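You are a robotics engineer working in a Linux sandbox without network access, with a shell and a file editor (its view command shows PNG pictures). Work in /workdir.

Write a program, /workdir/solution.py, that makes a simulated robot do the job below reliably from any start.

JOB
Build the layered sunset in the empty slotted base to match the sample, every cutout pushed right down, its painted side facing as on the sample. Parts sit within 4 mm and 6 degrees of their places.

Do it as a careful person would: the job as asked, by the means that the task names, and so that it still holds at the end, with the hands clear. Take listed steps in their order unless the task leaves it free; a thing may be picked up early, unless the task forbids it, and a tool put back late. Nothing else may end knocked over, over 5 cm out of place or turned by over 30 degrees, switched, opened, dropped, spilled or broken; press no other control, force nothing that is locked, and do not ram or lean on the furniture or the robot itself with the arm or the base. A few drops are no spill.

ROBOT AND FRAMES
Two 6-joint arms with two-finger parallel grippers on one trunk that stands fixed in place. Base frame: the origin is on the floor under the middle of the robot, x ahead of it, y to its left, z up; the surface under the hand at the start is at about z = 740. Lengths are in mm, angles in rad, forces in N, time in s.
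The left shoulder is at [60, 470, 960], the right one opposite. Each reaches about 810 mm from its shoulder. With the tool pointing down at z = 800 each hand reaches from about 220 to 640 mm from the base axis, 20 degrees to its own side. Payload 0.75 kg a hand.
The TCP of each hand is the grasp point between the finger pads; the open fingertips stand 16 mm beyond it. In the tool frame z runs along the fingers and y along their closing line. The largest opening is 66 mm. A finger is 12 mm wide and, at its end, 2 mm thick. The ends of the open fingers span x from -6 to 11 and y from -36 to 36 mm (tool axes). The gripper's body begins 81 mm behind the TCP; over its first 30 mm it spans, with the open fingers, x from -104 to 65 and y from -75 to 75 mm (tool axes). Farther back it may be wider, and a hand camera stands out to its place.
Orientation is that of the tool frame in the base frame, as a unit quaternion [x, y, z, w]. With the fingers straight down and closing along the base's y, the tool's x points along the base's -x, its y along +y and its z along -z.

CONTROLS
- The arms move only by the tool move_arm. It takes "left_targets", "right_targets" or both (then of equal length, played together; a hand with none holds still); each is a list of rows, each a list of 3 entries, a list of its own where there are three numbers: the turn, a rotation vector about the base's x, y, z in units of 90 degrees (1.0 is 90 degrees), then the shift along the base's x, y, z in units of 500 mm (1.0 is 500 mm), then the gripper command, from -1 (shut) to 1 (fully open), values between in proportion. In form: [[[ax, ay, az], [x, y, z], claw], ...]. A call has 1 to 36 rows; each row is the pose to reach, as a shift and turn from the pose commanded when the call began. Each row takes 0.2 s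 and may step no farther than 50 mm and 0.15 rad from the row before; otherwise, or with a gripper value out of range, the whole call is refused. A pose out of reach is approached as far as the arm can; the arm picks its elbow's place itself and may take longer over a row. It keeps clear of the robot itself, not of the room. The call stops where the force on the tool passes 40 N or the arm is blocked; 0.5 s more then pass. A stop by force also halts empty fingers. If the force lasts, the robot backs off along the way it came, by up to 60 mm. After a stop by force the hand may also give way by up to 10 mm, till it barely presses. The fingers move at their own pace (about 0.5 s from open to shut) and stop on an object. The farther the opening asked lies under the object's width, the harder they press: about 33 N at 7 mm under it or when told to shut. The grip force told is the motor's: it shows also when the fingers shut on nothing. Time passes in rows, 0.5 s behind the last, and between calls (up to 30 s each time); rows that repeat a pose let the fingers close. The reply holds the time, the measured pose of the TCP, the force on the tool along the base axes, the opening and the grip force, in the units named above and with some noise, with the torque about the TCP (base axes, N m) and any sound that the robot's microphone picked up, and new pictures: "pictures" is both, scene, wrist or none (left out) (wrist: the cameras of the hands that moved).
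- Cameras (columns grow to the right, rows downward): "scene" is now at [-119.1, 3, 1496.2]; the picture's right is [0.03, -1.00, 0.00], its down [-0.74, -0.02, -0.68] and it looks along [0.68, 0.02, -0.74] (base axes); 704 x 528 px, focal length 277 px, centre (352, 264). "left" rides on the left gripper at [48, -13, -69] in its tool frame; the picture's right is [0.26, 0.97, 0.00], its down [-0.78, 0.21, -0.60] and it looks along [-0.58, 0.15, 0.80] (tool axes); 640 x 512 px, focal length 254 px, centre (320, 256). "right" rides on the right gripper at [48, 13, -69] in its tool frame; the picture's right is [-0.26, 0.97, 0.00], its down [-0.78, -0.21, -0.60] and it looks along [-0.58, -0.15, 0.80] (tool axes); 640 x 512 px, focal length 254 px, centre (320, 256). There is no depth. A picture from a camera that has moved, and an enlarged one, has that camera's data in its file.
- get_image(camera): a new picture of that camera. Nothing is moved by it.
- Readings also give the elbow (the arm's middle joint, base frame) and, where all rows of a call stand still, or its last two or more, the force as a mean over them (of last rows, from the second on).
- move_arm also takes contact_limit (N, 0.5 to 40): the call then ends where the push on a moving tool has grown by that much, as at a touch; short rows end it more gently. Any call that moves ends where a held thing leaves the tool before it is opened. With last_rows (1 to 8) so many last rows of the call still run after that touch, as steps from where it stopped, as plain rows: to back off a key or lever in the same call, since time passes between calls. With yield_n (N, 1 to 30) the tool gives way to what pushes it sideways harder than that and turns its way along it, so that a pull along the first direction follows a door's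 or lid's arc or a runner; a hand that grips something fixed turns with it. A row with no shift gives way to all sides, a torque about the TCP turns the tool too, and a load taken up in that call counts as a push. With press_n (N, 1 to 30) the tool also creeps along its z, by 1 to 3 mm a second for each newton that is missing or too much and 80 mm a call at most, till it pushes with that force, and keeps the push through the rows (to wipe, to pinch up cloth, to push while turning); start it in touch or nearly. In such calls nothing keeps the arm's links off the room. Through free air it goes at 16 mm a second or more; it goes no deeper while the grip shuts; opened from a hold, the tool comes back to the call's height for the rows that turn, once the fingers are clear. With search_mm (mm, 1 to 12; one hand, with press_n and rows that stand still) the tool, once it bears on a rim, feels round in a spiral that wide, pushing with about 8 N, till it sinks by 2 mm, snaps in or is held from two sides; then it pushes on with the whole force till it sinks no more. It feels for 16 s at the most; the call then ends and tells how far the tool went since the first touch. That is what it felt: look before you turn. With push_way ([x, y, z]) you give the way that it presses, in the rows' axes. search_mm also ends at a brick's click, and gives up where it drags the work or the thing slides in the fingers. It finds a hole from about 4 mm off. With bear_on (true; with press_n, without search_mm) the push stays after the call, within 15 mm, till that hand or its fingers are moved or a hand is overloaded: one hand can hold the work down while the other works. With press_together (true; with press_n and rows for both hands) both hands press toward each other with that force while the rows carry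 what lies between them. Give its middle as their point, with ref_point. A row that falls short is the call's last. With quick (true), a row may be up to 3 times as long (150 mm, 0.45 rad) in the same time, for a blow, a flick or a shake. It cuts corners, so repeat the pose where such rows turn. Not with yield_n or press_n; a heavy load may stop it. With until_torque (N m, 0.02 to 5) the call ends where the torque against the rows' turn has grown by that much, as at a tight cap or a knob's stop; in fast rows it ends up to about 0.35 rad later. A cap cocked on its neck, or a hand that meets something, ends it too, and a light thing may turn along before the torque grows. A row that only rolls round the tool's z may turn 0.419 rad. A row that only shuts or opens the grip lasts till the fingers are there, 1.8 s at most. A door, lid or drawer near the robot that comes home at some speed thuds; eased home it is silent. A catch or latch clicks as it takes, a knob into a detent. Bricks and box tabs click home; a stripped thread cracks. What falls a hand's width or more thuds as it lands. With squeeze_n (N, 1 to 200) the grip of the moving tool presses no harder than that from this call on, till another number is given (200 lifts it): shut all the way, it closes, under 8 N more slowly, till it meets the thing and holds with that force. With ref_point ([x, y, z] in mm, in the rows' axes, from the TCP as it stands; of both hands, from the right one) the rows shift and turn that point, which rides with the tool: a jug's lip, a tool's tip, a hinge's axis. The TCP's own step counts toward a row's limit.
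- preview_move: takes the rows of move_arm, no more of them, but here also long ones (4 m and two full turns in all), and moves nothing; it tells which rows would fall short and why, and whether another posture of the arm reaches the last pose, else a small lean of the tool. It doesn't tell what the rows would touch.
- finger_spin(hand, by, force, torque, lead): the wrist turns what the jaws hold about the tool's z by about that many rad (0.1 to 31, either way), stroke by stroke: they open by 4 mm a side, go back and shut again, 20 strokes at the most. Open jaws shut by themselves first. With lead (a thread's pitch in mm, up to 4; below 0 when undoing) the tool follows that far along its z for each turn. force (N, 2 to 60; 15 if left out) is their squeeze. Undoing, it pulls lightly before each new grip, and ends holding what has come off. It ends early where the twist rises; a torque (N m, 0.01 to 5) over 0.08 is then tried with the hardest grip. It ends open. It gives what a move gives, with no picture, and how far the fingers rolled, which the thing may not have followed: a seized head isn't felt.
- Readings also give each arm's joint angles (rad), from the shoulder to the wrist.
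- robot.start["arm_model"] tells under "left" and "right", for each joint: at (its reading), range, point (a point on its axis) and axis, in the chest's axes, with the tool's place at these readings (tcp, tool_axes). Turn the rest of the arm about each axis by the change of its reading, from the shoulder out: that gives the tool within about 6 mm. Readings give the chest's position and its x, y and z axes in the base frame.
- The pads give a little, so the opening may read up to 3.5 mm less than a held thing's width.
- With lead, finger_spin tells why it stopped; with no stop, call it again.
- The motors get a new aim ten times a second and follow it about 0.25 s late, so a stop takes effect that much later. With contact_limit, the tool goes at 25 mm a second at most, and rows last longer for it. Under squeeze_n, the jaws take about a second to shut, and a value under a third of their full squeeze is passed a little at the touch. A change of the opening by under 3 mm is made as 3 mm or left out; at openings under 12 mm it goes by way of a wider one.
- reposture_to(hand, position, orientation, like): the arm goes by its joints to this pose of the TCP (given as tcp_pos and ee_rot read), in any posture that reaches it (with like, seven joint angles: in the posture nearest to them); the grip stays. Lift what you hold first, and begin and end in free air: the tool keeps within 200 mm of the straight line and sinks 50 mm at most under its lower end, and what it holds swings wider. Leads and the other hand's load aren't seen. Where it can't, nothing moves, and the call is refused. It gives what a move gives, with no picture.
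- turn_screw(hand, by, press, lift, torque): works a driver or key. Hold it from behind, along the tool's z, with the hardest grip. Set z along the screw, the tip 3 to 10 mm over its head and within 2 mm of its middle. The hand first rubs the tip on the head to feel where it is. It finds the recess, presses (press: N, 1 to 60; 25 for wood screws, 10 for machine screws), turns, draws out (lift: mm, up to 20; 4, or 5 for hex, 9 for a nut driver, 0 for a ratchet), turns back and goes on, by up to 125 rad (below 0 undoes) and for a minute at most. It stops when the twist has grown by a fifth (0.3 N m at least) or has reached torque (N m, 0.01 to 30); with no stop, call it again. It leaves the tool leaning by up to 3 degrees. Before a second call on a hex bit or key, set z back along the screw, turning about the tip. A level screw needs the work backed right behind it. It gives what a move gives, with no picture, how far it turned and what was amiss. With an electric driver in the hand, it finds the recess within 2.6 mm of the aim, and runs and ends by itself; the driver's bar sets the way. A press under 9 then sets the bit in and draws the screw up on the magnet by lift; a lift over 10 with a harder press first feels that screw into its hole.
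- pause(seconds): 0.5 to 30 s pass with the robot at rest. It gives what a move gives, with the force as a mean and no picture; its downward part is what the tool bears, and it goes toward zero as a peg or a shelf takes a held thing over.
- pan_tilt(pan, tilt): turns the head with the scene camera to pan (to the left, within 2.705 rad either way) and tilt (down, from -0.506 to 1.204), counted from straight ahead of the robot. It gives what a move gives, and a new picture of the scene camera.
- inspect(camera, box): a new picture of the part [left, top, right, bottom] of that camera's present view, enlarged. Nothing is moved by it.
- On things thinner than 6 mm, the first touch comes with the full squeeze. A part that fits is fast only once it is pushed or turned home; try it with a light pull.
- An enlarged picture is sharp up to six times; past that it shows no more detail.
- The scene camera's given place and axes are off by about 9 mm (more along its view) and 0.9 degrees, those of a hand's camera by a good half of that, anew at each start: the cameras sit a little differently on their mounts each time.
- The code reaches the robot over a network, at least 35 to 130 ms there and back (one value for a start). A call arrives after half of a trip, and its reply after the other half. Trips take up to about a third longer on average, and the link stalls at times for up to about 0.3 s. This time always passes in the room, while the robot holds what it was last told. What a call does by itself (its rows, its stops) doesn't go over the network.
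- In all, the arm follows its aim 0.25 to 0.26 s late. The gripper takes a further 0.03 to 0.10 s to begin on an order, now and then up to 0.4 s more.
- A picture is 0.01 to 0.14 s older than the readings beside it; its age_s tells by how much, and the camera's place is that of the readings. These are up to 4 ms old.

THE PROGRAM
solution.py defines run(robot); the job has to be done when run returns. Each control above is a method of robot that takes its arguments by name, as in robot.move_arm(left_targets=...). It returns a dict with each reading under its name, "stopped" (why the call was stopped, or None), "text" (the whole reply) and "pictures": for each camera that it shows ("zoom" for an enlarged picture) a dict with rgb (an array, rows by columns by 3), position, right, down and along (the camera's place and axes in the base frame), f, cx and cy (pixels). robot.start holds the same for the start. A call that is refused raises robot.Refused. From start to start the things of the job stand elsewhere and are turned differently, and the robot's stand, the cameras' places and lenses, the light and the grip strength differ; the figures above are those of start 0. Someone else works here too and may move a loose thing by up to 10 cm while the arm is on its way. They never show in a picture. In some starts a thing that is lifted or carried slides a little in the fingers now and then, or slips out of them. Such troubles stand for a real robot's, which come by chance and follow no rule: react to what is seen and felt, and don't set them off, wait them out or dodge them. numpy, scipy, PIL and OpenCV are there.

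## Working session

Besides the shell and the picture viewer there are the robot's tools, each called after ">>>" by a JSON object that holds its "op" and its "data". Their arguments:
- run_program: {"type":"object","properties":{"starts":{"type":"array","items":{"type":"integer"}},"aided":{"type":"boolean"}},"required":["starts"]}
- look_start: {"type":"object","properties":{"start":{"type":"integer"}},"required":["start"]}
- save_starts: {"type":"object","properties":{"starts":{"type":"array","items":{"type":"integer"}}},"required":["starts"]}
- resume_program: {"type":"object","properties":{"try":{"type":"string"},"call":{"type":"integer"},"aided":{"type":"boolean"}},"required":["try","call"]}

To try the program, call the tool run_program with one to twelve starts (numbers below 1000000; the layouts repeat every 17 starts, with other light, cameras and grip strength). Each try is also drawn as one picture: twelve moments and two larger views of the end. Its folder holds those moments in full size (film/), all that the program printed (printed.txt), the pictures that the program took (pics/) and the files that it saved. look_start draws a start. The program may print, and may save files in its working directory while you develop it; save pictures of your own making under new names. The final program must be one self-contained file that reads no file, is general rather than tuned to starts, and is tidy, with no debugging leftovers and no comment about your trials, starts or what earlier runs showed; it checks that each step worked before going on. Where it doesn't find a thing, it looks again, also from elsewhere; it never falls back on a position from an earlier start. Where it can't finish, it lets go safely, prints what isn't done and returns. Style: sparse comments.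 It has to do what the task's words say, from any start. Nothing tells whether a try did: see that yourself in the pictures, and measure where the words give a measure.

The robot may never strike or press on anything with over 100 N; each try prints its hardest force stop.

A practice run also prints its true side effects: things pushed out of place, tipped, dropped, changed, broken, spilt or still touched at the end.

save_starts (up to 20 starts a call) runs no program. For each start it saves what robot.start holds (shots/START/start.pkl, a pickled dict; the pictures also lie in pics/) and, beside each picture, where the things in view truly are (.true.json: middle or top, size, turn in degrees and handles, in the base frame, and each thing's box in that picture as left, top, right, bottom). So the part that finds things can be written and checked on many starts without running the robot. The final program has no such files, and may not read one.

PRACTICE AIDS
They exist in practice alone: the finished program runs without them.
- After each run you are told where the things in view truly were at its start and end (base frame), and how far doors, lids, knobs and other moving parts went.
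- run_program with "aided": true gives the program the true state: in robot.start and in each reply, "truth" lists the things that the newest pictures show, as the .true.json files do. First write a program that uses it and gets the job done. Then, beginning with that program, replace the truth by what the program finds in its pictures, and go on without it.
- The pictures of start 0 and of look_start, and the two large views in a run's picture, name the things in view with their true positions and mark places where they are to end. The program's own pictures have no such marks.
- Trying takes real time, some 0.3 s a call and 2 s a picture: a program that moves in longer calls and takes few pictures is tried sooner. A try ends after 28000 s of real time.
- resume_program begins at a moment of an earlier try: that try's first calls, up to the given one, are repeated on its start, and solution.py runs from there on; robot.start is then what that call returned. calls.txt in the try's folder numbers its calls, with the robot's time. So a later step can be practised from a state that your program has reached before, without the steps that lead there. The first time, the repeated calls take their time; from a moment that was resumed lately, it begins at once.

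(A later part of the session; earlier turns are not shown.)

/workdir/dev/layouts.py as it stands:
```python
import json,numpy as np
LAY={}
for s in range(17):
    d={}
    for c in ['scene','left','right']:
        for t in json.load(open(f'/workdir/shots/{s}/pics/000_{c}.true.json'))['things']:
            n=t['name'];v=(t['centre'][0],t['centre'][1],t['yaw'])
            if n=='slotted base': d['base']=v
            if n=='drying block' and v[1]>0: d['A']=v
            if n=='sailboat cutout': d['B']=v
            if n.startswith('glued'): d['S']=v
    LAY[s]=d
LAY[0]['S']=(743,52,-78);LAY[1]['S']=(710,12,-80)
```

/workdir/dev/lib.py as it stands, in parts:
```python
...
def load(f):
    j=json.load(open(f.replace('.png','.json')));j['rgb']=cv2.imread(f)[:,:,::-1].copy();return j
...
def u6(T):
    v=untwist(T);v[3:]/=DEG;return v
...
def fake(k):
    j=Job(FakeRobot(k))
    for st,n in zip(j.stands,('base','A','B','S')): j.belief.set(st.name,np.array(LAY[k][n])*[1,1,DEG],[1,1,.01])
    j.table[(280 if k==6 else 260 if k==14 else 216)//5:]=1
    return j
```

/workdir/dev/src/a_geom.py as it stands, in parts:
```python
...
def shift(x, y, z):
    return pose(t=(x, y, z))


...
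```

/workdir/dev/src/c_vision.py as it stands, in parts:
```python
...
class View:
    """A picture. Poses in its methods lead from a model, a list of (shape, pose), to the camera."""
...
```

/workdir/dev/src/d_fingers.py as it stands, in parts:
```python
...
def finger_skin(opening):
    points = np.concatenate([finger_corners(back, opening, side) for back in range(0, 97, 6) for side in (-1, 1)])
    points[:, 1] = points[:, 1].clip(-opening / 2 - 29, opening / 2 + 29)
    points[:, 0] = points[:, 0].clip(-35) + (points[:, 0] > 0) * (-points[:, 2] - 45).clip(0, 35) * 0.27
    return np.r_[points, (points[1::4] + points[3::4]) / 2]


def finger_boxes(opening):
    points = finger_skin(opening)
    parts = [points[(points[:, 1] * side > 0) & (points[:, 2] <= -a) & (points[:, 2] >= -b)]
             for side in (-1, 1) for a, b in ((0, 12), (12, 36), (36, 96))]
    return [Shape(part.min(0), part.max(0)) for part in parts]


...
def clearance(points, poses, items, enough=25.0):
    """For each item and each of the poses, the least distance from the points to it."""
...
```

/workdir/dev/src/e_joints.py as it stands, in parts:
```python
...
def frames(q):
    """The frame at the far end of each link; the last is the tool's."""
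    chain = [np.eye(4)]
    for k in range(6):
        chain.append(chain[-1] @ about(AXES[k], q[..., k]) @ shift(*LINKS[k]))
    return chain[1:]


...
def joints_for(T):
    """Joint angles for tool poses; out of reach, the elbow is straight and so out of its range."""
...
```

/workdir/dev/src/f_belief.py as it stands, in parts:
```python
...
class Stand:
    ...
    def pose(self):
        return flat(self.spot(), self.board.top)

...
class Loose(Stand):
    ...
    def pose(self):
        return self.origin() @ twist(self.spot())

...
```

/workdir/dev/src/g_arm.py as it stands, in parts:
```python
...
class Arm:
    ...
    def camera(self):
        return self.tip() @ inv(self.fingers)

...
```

```bash
cd /workdir/runs/039_start13; ls film pics | tail -30; sed -n 2990,3012p log.txt | cut -c1-250; grep -n "TEXT" log.txt | awk -F'|' '{print $1,$2,$3}' | sed -n '1,3p;20,24p' | cut -c1-200; grep -l TEXT /workdir/runs/0[23]*/log.txt
```

```text
966_zoom.json
966_zoom.png
968_left.json
968_left.png
969_zoom.json
969_zoom.png
971_left.json
971_left.png
972_zoom.json
972_zoom.png
975_left.json
975_left.png
976_left.json
976_left.png
977_left.json
977_left.png
978_left.json
978_left.png
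981_left.json
981_left.png
987_left.json
987_left.png
993_left.json
993_left.png
995_scene.json
995_scene.png
996_zoom.json
996_zoom.png
998_left.json
998_left.png
  #1145 l n36 miss [ 0.3 -0.1  0.3] [ 3  3 -4 -6  4  2] [ 1 -1  1 -1  1  1] 
  scene base 0.77
  scene block 1 0.99
  scene block 2 1.0
  scene sample 0.81
SURVEY [('base', array([ 331.3,   94.9, -158.7])), ('block 1', array([392.6, 424.2, -63.9])), ('block 2', array([ 394.1, -121.5,  -66.2])), ('sample', array([741.3,  80.5, -81. ]))] 215.0
HAND_OVER from left 5.1
    HANG 0 None 0.76/124
    HANG 0 left 0.00/0
    HUNG [ 7.2 -1.3  4.5  1.7 12.5 -1.7]
  #1149 l n30 miss [-0.4 -1.5 -1. ] [-5  4  0  6 -1 -6] [-1  1 -1  1 -1 -1] 
    HANG 0 None 0.94/130
    HANG 0 left 0.00/0
    HUNG [2.2 2.5 1.4 0.8 0.1 0.1]
  #1152 r n22 miss [ 2.8 -0.1 -4.8] [ -6   4  12  -8 -15  10] [ 1  1 -1 -1 -1  1] 
   #1152 sight mountain from place 1 of block 2 0.79 n152 [-0.6 -0.9  0.1  0.2 -0.3 -0.3]
  #1153 r n3 miss [ 0.6 -0.7 -0.9] [ -3  -6  13  -3 -16   7] [-1  1 -1 -1 -1  1] 
   #1153 sight mountain from place 1 of block 2 0.89 n212 [ 1.2 -0.5 -0.3 -0.   0.4  0.2]
  #1154 r n4 miss [-1.2  1.3 -0.5] [ 1  1 -1  4 -5 -2] [-1  1 -1 -1 -1 -1] 
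   #1154 sight mountain from place 1 of block 2 0.84 n218 [-0.4 -0.2 -0.3  0.1 -0.2  0.1]
  #1155 r n1 miss [-0.3  0.2  0.2] [-1 -1  1  5 -4 -3] [ 0 -1  1 -1  1  1] 
    GRASP [-0.   0.3 -0.2] [0.1, 6.0, -0.2]
   TEXT #1158 clock: 2581.4|left_tcp_pos: [335.4, 146.0, 986.7]|left_ee_rot: [-0.323, 0.869, 0.162, 0.338]|left_force: [-1.2, 6.6, -1.5]|left_ft_torque: [-0.08, -0.09, 0.0]|left_gripper_width: 21.2|left_grip_force: 0.0|left_joint angles: [1.171, 0.4,
1394:   TEXT #558 clock: 1155.1 left_tcp_pos: [422.9, 103.2, 1077.8] left_ee_rot: [-0.164, 0.977, -0.075, -0.115]
3012:   TEXT #1158 clock: 2581.4 left_tcp_pos: [335.4, 146.0, 986.7] left_ee_rot: [-0.323, 0.869, 0.162, 0.338]
3015:   TEXT #1159 clock: 2582.3 left_tcp_pos: [335.4, 145.8, 986.7] left_ee_rot: [-0.323, 0.869, 0.161, 0.338]
3057:   TEXT #1176 clock: 2597.4 left_tcp_pos: [335.4, 144.5, 987.0] left_ee_rot: [-0.323, 0.87, 0.16, 0.338]
3059:   TEXT #1177 clock: 2598.3 left_tcp_pos: [335.4, 144.5, 987.0] left_ee_rot: [-0.323, 0.87, 0.16, 0.338]
3061:   TEXT #1178 clock: 2599.2 left_tcp_pos: [335.5, 144.5, 987.2] left_ee_rot: [-0.323, 0.87, 0.16, 0.338]
3065:   TEXT #1179 clock: 2600.1 left_tcp_pos: [335.5, 144.5, 987.3] left_ee_rot: [-0.323, 0.87, 0.16, 0.338]
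3067:   TEXT #1180 clock: 2601.0 left_tcp_pos: [335.5, 144.4, 987.3] left_ee_rot: [-0.323, 0.87, 0.16, 0.338]
/workdir/runs/033_start100/log.txt
/workdir/runs/037_start5/log.txt
/workdir/runs/039_start13/log.txt
```

View /workdir/runs/039_start13/film.png

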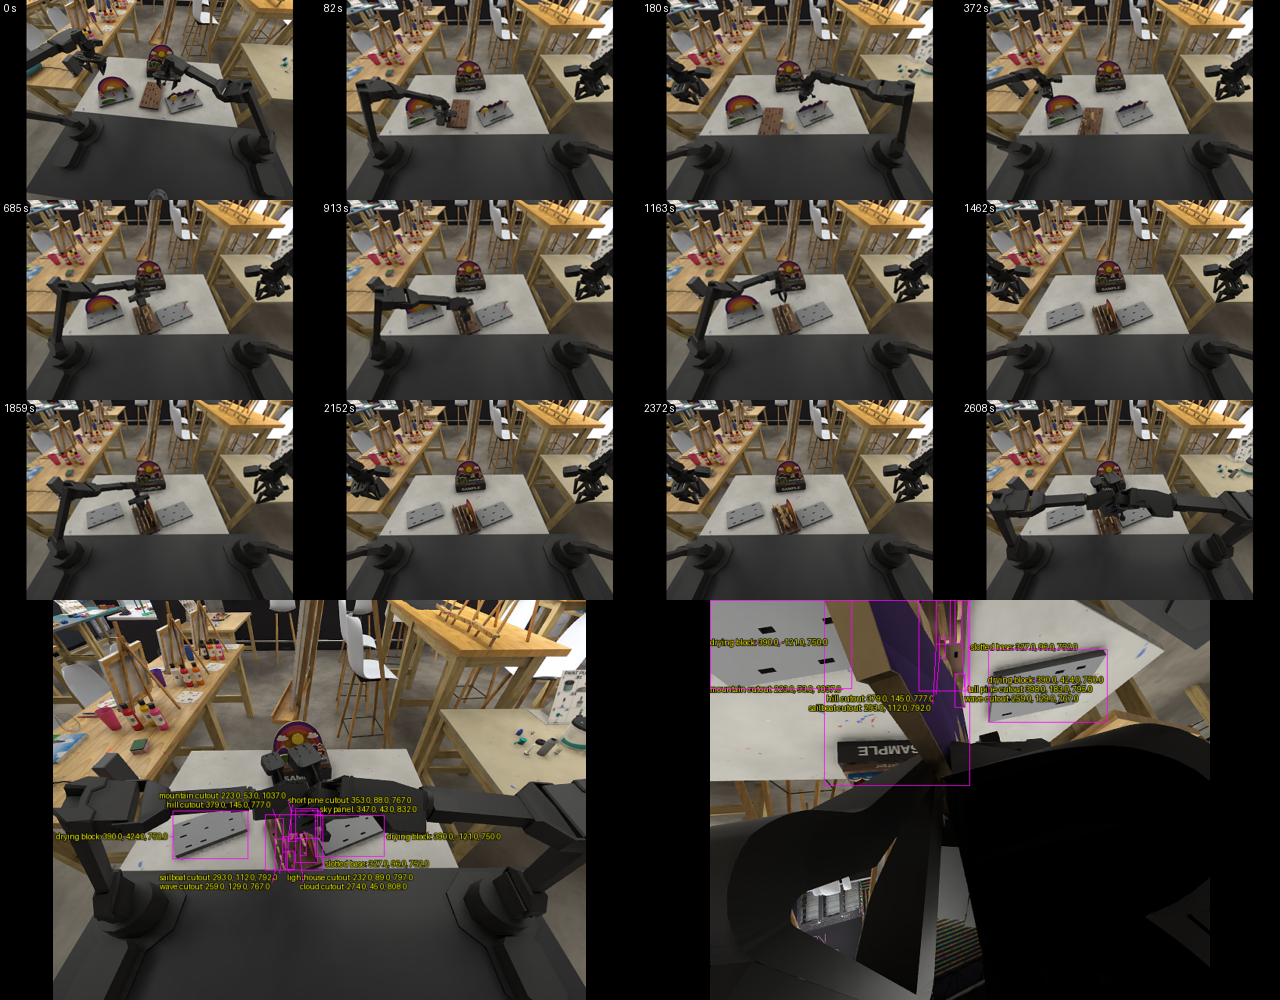

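```bash
cd /workdir/dev; cat lib.py | head -40; ls ../runs/039_start13/pics | sort -n | tail -8; grep -h TEXT ../runs/033_start100/log.txt ../runs/037_start5/log.txt | cut -c1-200 | head; grep -n "TEXT #558" -B6 -A6 ../runs/039_start13/log.txt | cut -c1-200
```

```text
import glob,json,pickle,sys,time,os
for f in sorted(glob.glob('/workdir/dev/src/*.py')): exec(compile(open(f).read(),f,'exec'))
def log(*a): print(*a)
np.set_printoptions(suppress=True,linewidth=200,precision=2)
def load(f):
    j=json.load(open(f.replace('.png','.json')));j['rgb']=cv2.imread(f)[:,:,::-1].copy();return j
def save(name,rgb): cv2.imwrite('/workdir/pics/'+name,np.ascontiguousarray(np.clip(rgb,0,255).astype(np.uint8)[:,:,::-1]))
def overlay(v,model,T,others=(),k=1,img=None,col=(0,255,0)):
    im=cv2.resize(v.rgb,None,fx=k,fy=k,interpolation=cv2.INTER_CUBIC) if img is None else img
    P,n,d=v.edges(model,T,others,4)
    if len(P)==0: return im
    uv=v.pixel(place(T,P));off,found,st=v.find_edges(uv,n,d,1.5)
    for (a,b),ok in zip(uv,found&(abs(off)<.8)):
        cv2.circle(im,(int((a+.5)*k),int((b+.5)*k)),0 if k<2 else 1,col if ok else (255,0,255),-1)
    return im
def tile(ims,cols):
    H=max(i.shape[0] for i in ims);W=max(i.shape[1] for i in ims)
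    ims=[np.pad(i,((0,H-i.shape[0]),(0,W-i.shape[1]),(0,0))) for i in ims]
    while len(ims)%cols: ims.append(ims[0]*0)
    return np.vstack([np.hstack(ims[i:i+cols]) for i in range(0,len(ims),cols)])
def u6(T):
    v=untwist(T);v[3:]/=DEG;return v
from layouts import LAY
LAY[10]['S']=(740,36,-77);LAY[2]['S']=(740,110,-85);LAY[5]['S']=(792,68,-99);LAY[6]['S']=(852,206,-92);LAY[9]['S']=(713,-26,-95);LAY[14]['S']=(814,20,-75);LAY[16]['S']=(700,-44,-73)
class FakeRobot:
    def __init__(s,k): s.start=pickle.load(open(f'/workdir/shots/{k}/start.pkl','rb'))
def fake(k):
    j=Job(FakeRobot(k))
    for st,n in zip(j.stands,('base','A','B','S')): j.belief.set(st.name,np.array(LAY[k][n])*[1,1,DEG],[1,1,.01])
    j.table[(280 if k==6 else 260 if k==14 else 216)//5:]=1
    return j
1210_left.json
1210_left.png
1211_right.json
1211_right.png
1212_right.json
1212_right.png
1213_right.json
1213_right.png
   TEXT #35 clock: 92.4|left_tcp_pos: [226.0, 36.6, 769.7]|left_ee_rot: [0.668, 0.742, -0.02, 0.044]|left_force: [3.4, -1.4, -0.3]|left_ft_torque: [0.01, -0.42, 0.26]|left_gripper_width: 13.6|left_gri
   TEXT #161 clock: 422.2|left_tcp_pos: [249.4, 472.3, 1107.9]|left_ee_rot: [0.545, 0.837, 0.041, -0.009]|left_force: [-0.1, -0.3, -0.2]|left_mean force: [0.06, -0.1, 0.05]|left_ft_torque: [-0.02, 0.0
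1388-  #555 l n4 miss [1.1 0.8 0.4] [  1  -3   3  -2  -8 -18] [-1  1 -1 -1 -1  1] 
1389-   #555 sight cloud from place 4 of block 2 0.91 n117 [ 0.  -0.1 -0.  -0.  -0.1  0.1]
1390-    GRASP [-0.6  1.  -0.8] [-3.3, 1.6, 1.9]
1391-  #557 l n6 miss [-0.   0.2 -2.2] [ -1   4   0   1  -4 -10] [ 0 -1 -1  1  1 -1] 
1392-   #557 sight base 0.55 n620 [ 0.3  0.3  0.2  0.  -0.4 -0.2]
1393- INSERT cloud D 538
1394:   TEXT #558 clock: 1155.1|left_tcp_pos: [422.9, 103.2, 1077.8]|left_ee_rot: [-0.164, 0.977, -0.075, -0.115]|left_force: [-1.6, 2.0, -0.9]|left_ft_torque: [-0.01, -0.04, -0.09]|left_gripper_width
1395-  #558 l n25 miss [ 8.2 -6.9 27.6] [  15   90 -274  -51   89   84] [-1  1 -1  1  1 -1] 
1396-   #558 sight base 0.81 n620 [-0.   0.9  0.2  0.3 -0.   0.2]
1397-  #559 l n9 miss [-1.9 -3.  -2.8] [ 12 -19  50 -48 -56 125] [-1  1  1 -1 -1  1] 
1398-   #559 sight base 0.67 n576 [-0.   0.3  0.4  0.2 -0.  -0.1]
1399-   #559 piece cloud 0.52 n37 [-0.1  0.3 -0.   0.1  0.   0.2]
1400-   #559 piece cloud 0.98 n51 [-1.4  0.2  0.7  0.6  9.1  0.3]
```

```bash
cd /workdir/dev; cat > m43.py <<'EOF'
from lib import *
import re
j=fake(13)
L,R=j.arms
d='/workdir/runs/039_start13/pics/'
fs=sorted(glob.glob(d+'*_right.png'),key=lambda f:int(os.path.basename(f).split('_')[0]))[-1];print(fs)
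v=View(load(fs));toolR=v.camera@inv(R.mount)
toolL=pose(Rotation.from_quat([-0.323, 0.869, 0.162, 0.338]).as_matrix(),[335.4,146,986.7])
print(toolR,toolL)
tR,tL=toolR@TIP,toolL@TIP
print('rel',u6(inv(tL)@tR))
for z in (25,12,0,-12,-25):
    T=tL@shift(0,0,z)
    bb=clearance(L.body,T[None],[(b,tR) for b in R.boxes],80.)[:,0]
    fb=clearance(finger_skin(21),T[None],[(b,tR) for b in R.boxes],80.)[:,0]
    bf=clearance(L.body,T[None],[(b,tR) for b in finger_boxes(5)],80.).min()
    ff=clearance(finger_skin(21),T[None],[(b,tR) for b in finger_boxes(5)],80.).min()
    print(z,bb,fb,bf,ff)
for a,t in ((L,toolL),(R,toolR)):
    q=joints_for(inv(a.root)@t);print(q,[ (a.root@F)[:3,3].round() for F in frames(q)])
EOF
python3 m43.py
```

```text
/workdir/runs/039_start13/pics/1213_right.png
[[  -0.66   -0.57    0.49  201.87]
 [  -0.43    0.82    0.37   25.62]
 [  -0.62    0.03   -0.79 1000.92]
 [   0.      0.      0.      1.  ]] [[ -0.56  -0.67   0.48 335.4 ]
 [ -0.45   0.74   0.5  146.  ]
 [ -0.69   0.06  -0.72 986.7 ]
 [  0.     0.     0.     1.  ]]
rel [ 121.26    0.18 -135.46    6.42    5.42    4.27]
25 [38.94 20.97 80.   56.05] [80. 80. 80. 80.] 45.66723872604495 80.0
12 [37.5   9.44 80.   47.13] [80. 80. 80. 80.] 45.26150587644121 80.0
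0 [36.41 -1.27 80.   40.83] [80. 80. 80. 80.] 45.11189794193495 80.0
-12 [ 35.33 -13.14  80.    37.39] [80. 80. 80. 80.] 40.09040334839186 73.70327054071164
-25 [ 35.81 -16.46  80.    36.16] [80. 80. 80. 80.] 29.78193973754572 64.32337496249347
[-1.17  0.4   1.45  0.69  1.64 -1.96] [array([ 60., 470., 960.]), array([ 127.,  312., 1213.]), array([ 239.,   46., 1131.]), array([ 239.,   46., 1131.]), array([ 239.,   46., 1131.]), array([335., 146., 987.])]
[ 1.47  0.26  1.57 -0.61  0.92  1.15] [array([  60., -470.,  960.]), array([  73., -337., 1235.]), array([ 103.,  -48., 1158.]), array([ 103.,  -48., 1158.]), array([ 103.,  -48., 1158.]), array([ 202.,   26., 1001.])]
```

```bash
cd /workdir/dev; cat rs.sh; for s in 10 12; do echo == $s; grep -E "^(FETCH|PICK|TROUBLE|LOCATED|HAND_OVER|SLID| INSERT)" ../runs/039_start$s/log.txt | cut -c1-110 | uniq -c | head -70; done
```

```text
#!/bin/bash
# rescue summary
for d in /workdir/runs/$1*; do echo "== $d"; grep -E "^(DROP|TROUBLE|LOCATED|PICK|HAND|  SEEK|    HUNG|    GRASP XX)" $d/log.txt | sed 's/ from place . of block .//; s/array//' | cut -c1-${2:-150}; tail -n 2 $d/printed.txt; done
== 10
      1 SLIDE [424.6   1.9 -36.5] -> [312.6 -40.1 -66.5]
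      1 SLID [310.1 -42.4 -66.7]
      1 FETCH wave right hold [-17.   0.   8.] z [0.05, 0.0, -1.0] D 342 cpu 18
      1  INSERT wave D 437
      1 FETCH short pine left hold [ 0.  0. 32.] z [0.05, 0.0, -1.0] D 267 cpu 22
      1  INSERT short pine D 514
      1 FETCH lighthouse left hold [ 0.  0. 52.] z [0.62, 0.0, -0.79] D 255 cpu 26
      1  INSERT lighthouse D 530
      1 FETCH hill left hold [-20.   0.  20.] z [0.05, -0.09, -0.99] D 202 cpu 38
      1  INSERT hill D 473
      1 FETCH sailboat right hold [ 1.  0. 47.] z [0.05, 0.0, -1.0] D 369 cpu 45
      1  INSERT sailboat D 468
      1 FETCH cloud right hold [ 0.  0. 81.] z [-0.05, 0.0, -1.0] D 311 cpu 52
      1  INSERT cloud D 486
      1 FETCH mountain right hold [-22.   0.  36.] z [-0.17, 0.0, -0.98] D 391 cpu 58
      1  INSERT mountain D 488
      1 FETCH sun right hold [ 0.  0. 80.] z [-0.17, 0.0, -0.98] D 403 cpu 64
      1  INSERT sun D 506
      1 FETCH cloud left hold [ 0.  0. 81.] z [0.17, 0.0, -0.98] D 260 cpu 68
      1 TROUBLE #204 the cloud has slipped from the fingers
      1 LOCATED #211 cloud ('cloud from place 3 of block 1', array([282.7, 336.5, 768. ]), 'normal 65')
      1 FETCH sky left hold [-40.   0. 115.] z [0.29, 0.0, -0.96] D 309 cpu 79
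      1 TROUBLE #223 the sky has slipped from the fingers
      1 LOCATED #230 sky ('sky from place 1 of block 1', array([374.6, 319.7, 754.3]), 'normal 90')
      1 PICK sky left w 6.0 hold [  0.   0. 125.] z [0.29, 0.0, -0.96] at [374.8 319.6 879.3] down 17 D 348 cpu 92
      1  INSERT sky D 529
      1 PICK cloud left w 6.0 hold [ 0.  0. 81.] z [-0.52, 0.0, -0.86] at [316.8 334.  841.4] down 39 D 416 cpu 103
      1  INSERT cloud D 329
      1 FETCH tall pine left hold [ 0.  0. 50.] z [0.05, 0.0, -1.0] D 310 cpu 107
      1 TROUBLE #296 the tall pine has slipped from the fingers
      1 LOCATED #304 tall pine ('tall pine from place 4 of block 1', array([234.2, 140.2, 745.9]), 'normal 18')
      1 PICK tall pine left w 34.5 hold [ 0.   9.8 26.9] z [0.0, 0.98, -0.21] at [239.4 112.1 744.7] down 6 D 380 cpu 
      1 HAND_OVER from left 32.9
      1  INSERT tall pine D 460
      1 TROUBLE #336 a cutout or its slot is out of reach
      1 TROUBLE #338 a cutout or its slot is out of reach
      1 TROUBLE #339 a cutout or its slot is out of reach
      1 TROUBLE #340 a cutout or its slot is out of reach
      1 TROUBLE #341 a cutout or its slot is out of reach
      1 TROUBLE #342 a cutout or its slot is out of reach
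      1 TROUBLE #343 a cutout or its slot is out of reach
      1 TROUBLE #344 a cutout or its slot is out of reach
      1 TROUBLE #345 a cutout or its slot is out of reach
      1 TROUBLE #346 a cutout or its slot is out of reach
      1 TROUBLE #347 a cutout or its slot is out of reach
      1 TROUBLE #348 a cutout or its slot is out of reach
      1 TROUBLE #349 a cutout or its slot is out of reach
      1 TROUBLE #350 a cutout or its slot is out of reach
      1 TROUBLE #351 a cutout or its slot is out of reach
      1 TROUBLE #352 a cutout or its slot is out of reach
      1 TROUBLE #353 a cutout or its slot is out of reach
      1 TROUBLE #354 a cutout or its slot is out of reach
      1 TROUBLE #355 a cutout or its slot is out of reach
      1 TROUBLE #356 a cutout or its slot is out of reach
      1 TROUBLE #357 a cutout or its slot is out of reach
      1 TROUBLE #358 a cutout or its slot is out of reach
== 12
      1 FETCH cloud left hold [ 0.  0. 81.] z [-0.41, 0.0, -0.91] D 350 cpu 12
      1 TROUBLE #32 the cloud has slipped from the fingers
      1 LOCATED #39 cloud ('cloud from place 3 of block 1', array([330.5, 289.5, 763.6]), 'normal 1')
      1 FETCH hill left hold [20.  0. 20.] z [-0.29, 0.0, -0.96] D 272 cpu 25
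      1  INSERT hill D 477
      1 FETCH short pine left hold [ 0.  0. 32.] z [-0.05, 0.0, -1.0] D 329 cpu 32
      1  INSERT short pine D 477
      1 FETCH mountain right hold [30.  0. 34.] z [-0.29, 0.0, -0.96] D 400 cpu 41
      1  INSERT mountain D 536
      1 FETCH sun right hold [ 0.  0. 80.] z [-0.41, 0.0, -0.91] D 419 cpu 50
      1  INSERT sun D 521
      1 FETCH cloud right hold [ 0.  0. 81.] z [-0.29, 0.0, -0.96] D 335 cpu 57
      1 TROUBLE #125 the cloud has slipped from the fingers
      1 LOCATED #133 cloud ('cloud from place 4 of block 2', array([ 217.8, -100.2,  752. ]), 'normal 56')
      1 PICK cloud right w 8.0 hold [ 0.5  2.9 30.6] z [0.17, 0.96, 0.2] at [204.7 -72.4 754. ] down 49 D 503 cpu 74
      1 HAND_OVER from right 6.7
      1  INSERT cloud D 549
      1 FETCH wave right hold [17.  0.  8.] z [-0.29, 0.0, -0.96] D 312 cpu 88
      1  INSERT wave D 565
      1 FETCH sailboat right hold [ 1.  0. 47.] z [-0.52, 0.0, -0.86] D 340 cpu 93
      1  INSERT sailboat D 538
      1 FETCH sky left hold [ 40.   0. 115.] z [-0.29, 0.0, -0.96] D 414 cpu 98
      1 TROUBLE #201 the sky has slipped from the fingers
      1 LOCATED #208 sky ('sky from place 1 of block 1', array([375.7, 429.4, 760.4]), 'normal 7')
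      1 PICK sky left w 28.0 hold [ 80.  10. -10.] z [0.0, 1.0, 0.0] at [419.2 362.3 746. ] down 7 D 399 cpu 110
      1 HAND_OVER from left 25.4
      1  INSERT sky D 511
      1 PICK cloud left w 8.0 hold [ 0. -3. 55.] z [0.0, -1.0, 0.0] at [314.9 342.3 760.5] down 1 D 283 cpu 134
      1 HAND_OVER from left 6.7
      1 HAND_OVER from right 4.8
      1  INSERT cloud D 252
      1 FETCH tall pine left hold [ 0.  0. 50.] z [-0.17, 0.0, -0.98] D 385 cpu 151
      1 TROUBLE #293 the tall pine has slipped from the fingers
      1 LOCATED #300 tall pine ('tall pine from place 4 of block 1', array([425.7, 119.2, 770.2]), 'normal 90')
      1 PICK tall pine left w 6.0 hold [ 0.  0. 36.] z [0.29, 0.0, -0.96] at [419.1 117.6 805.5] down 6 D 521 cpu 162
      1 TROUBLE #305 the base is not where it was
      1 LOCATED #314 tall pine ('base', array([423.1, 123.6, 764. ]), 'normal 90')
      1 FETCH lighthouse left hold [ 0.  0. 52.] z [-0.17, 0.0, -0.98] D 254 cpu 171
      1  INSERT lighthouse D 452
      1 TROUBLE #327 a cutout or its slot is out of reach
      1 TROUBLE #329 a cutout or its slot is out of reach
      1 TROUBLE #330 a cutout or its slot is out of reach
      1 TROUBLE #331 a cutout or its slot is out of reach
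      1 TROUBLE #332 a cutout or its slot is out of reach
      1 TROUBLE #333 a cutout or its slot is out of reach
      1 TROUBLE #334 a cutout or its slot is out of reach
      1 TROUBLE #335 a cutout or its slot is out of reach
      1 TROUBLE #336 a cutout or its slot is out of reach
      1 TROUBLE #337 a cutout or its slot is out of reach
      1 TROUBLE #338 a cutout or its slot is out of reach
      1 TROUBLE #339 a cutout or its slot is out of reach
      1 TROUBLE #340 a cutout or its slot is out of reach
      1 TROUBLE #341 a cutout or its slot is out of reach
      1 TROUBLE #342 a cutout or its slot is out of reach
      1 TROUBLE #343 a cutout or its slot is out of reach
      1 TROUBLE #344 a cutout or its slot is out of reach
      1 TROUBLE #345 a cutout or its slot is out of reach
      1 TROUBLE #346 a cutout or its slot is out of reach
      1 TROUBLE #347 a cutout or its slot is out of reach
```

```bash
cd /workdir/dev; cat ed.py; grep -n "\.name" src/*.py | grep -i "belief" | cut -c1-170
```

```text
def sub(f,a,b):
    f='/workdir/dev/'+(f if f.endswith('.py') else 'src/'+{'a':'a_geom','b':'b_things','c':'c_vision','d':'d_fingers','e':'e_joints','f':'f_belief','g':'g_arm','h':'h_survey','i':'i_plan','j':'j_job'}[f]+'.py')
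    s=open(f).read();assert s.count(a)==1,(f,a,s.count(a));open(f,'w').write(s.replace(a,b))
def between(f,a,b,new):
    f='/workdir/dev/'+(f if f.endswith('.py') else 'src/'+{'a':'a_geom','b':'b_things','c':'c_vision','d':'d_fingers','e':'e_joints','f':'f_belief','g':'g_arm','h':'h_survey','i':'i_plan','j':'j_job'}[f]+'.py')
    s=open(f).read();assert s.count(a)==1,(f,a,s.count(a));i=s.index(a);j=s.index(b,i+1) if b else len(s);open(f,'w').write(s[:i]+new+s[j:])
src/f_belief.py:86:        self.name, self.board, self.belief, self.fixed = name, board, belief, list(fixed)
src/f_belief.py:90:        return self.name in self.belief.index
src/f_belief.py:93:        return self.belief[self.name]
src/f_belief.py:99:        self.belief.mean[self.belief.index[self.name][2]] = wrap(self.spot()[2] + np.pi)
src/f_belief.py:113:        self.belief.set(self.name, offset, sigmas)
src/f_belief.py:129:        self.loose = Loose(f"{kind} from place {len(stand.pieces) + 1} of {stand.name}", None, stand.belief)
src/g_arm.py:14:        self.robot, self.name, self.belief = robot, name, belief
src/g_arm.py:49:        root, joints, tool, slop = (self.belief[self.name, part] for part in ("root", "joints", "tool", "slop"))
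src/g_arm.py:100:        self.belief.loosen((self.name, "slop"), SLOP * fresh, keep)
src/j_job.py:85:            self.belief.set(s.name, spot, [12, 12, 0.07])
src/j_job.py:95:        self.belief.set(s.name, spot, [12, 12, 0.07])
src/j_job.py:257:            self.belief.set((arm.name, "slop"), 0, SLOP)
src/j_job.py:309:            self.belief.loosen(base.name, NUDGE)
src/j_job.py:327:            self.belief.loosen(base.name, [3, 3, 0.03])
src/j_job.py:335:        self.belief.loosen(base.name, [5, 5, 0.04])
src/j_job.py:338:        self.belief.set(base.name, (*T[:2, 3], spot[2] + wrap(yaw_of(T) - spot[2])), [8, 8, 0.08])
src/j_job.py:395:            self.belief.loosen(s.name, NUDGE)
src/j_job.py:460:            self.belief.loosen(s.name, NUDGE)
src/j_job.py:489:        self.belief.loosen(s.name, NUDGE)
```

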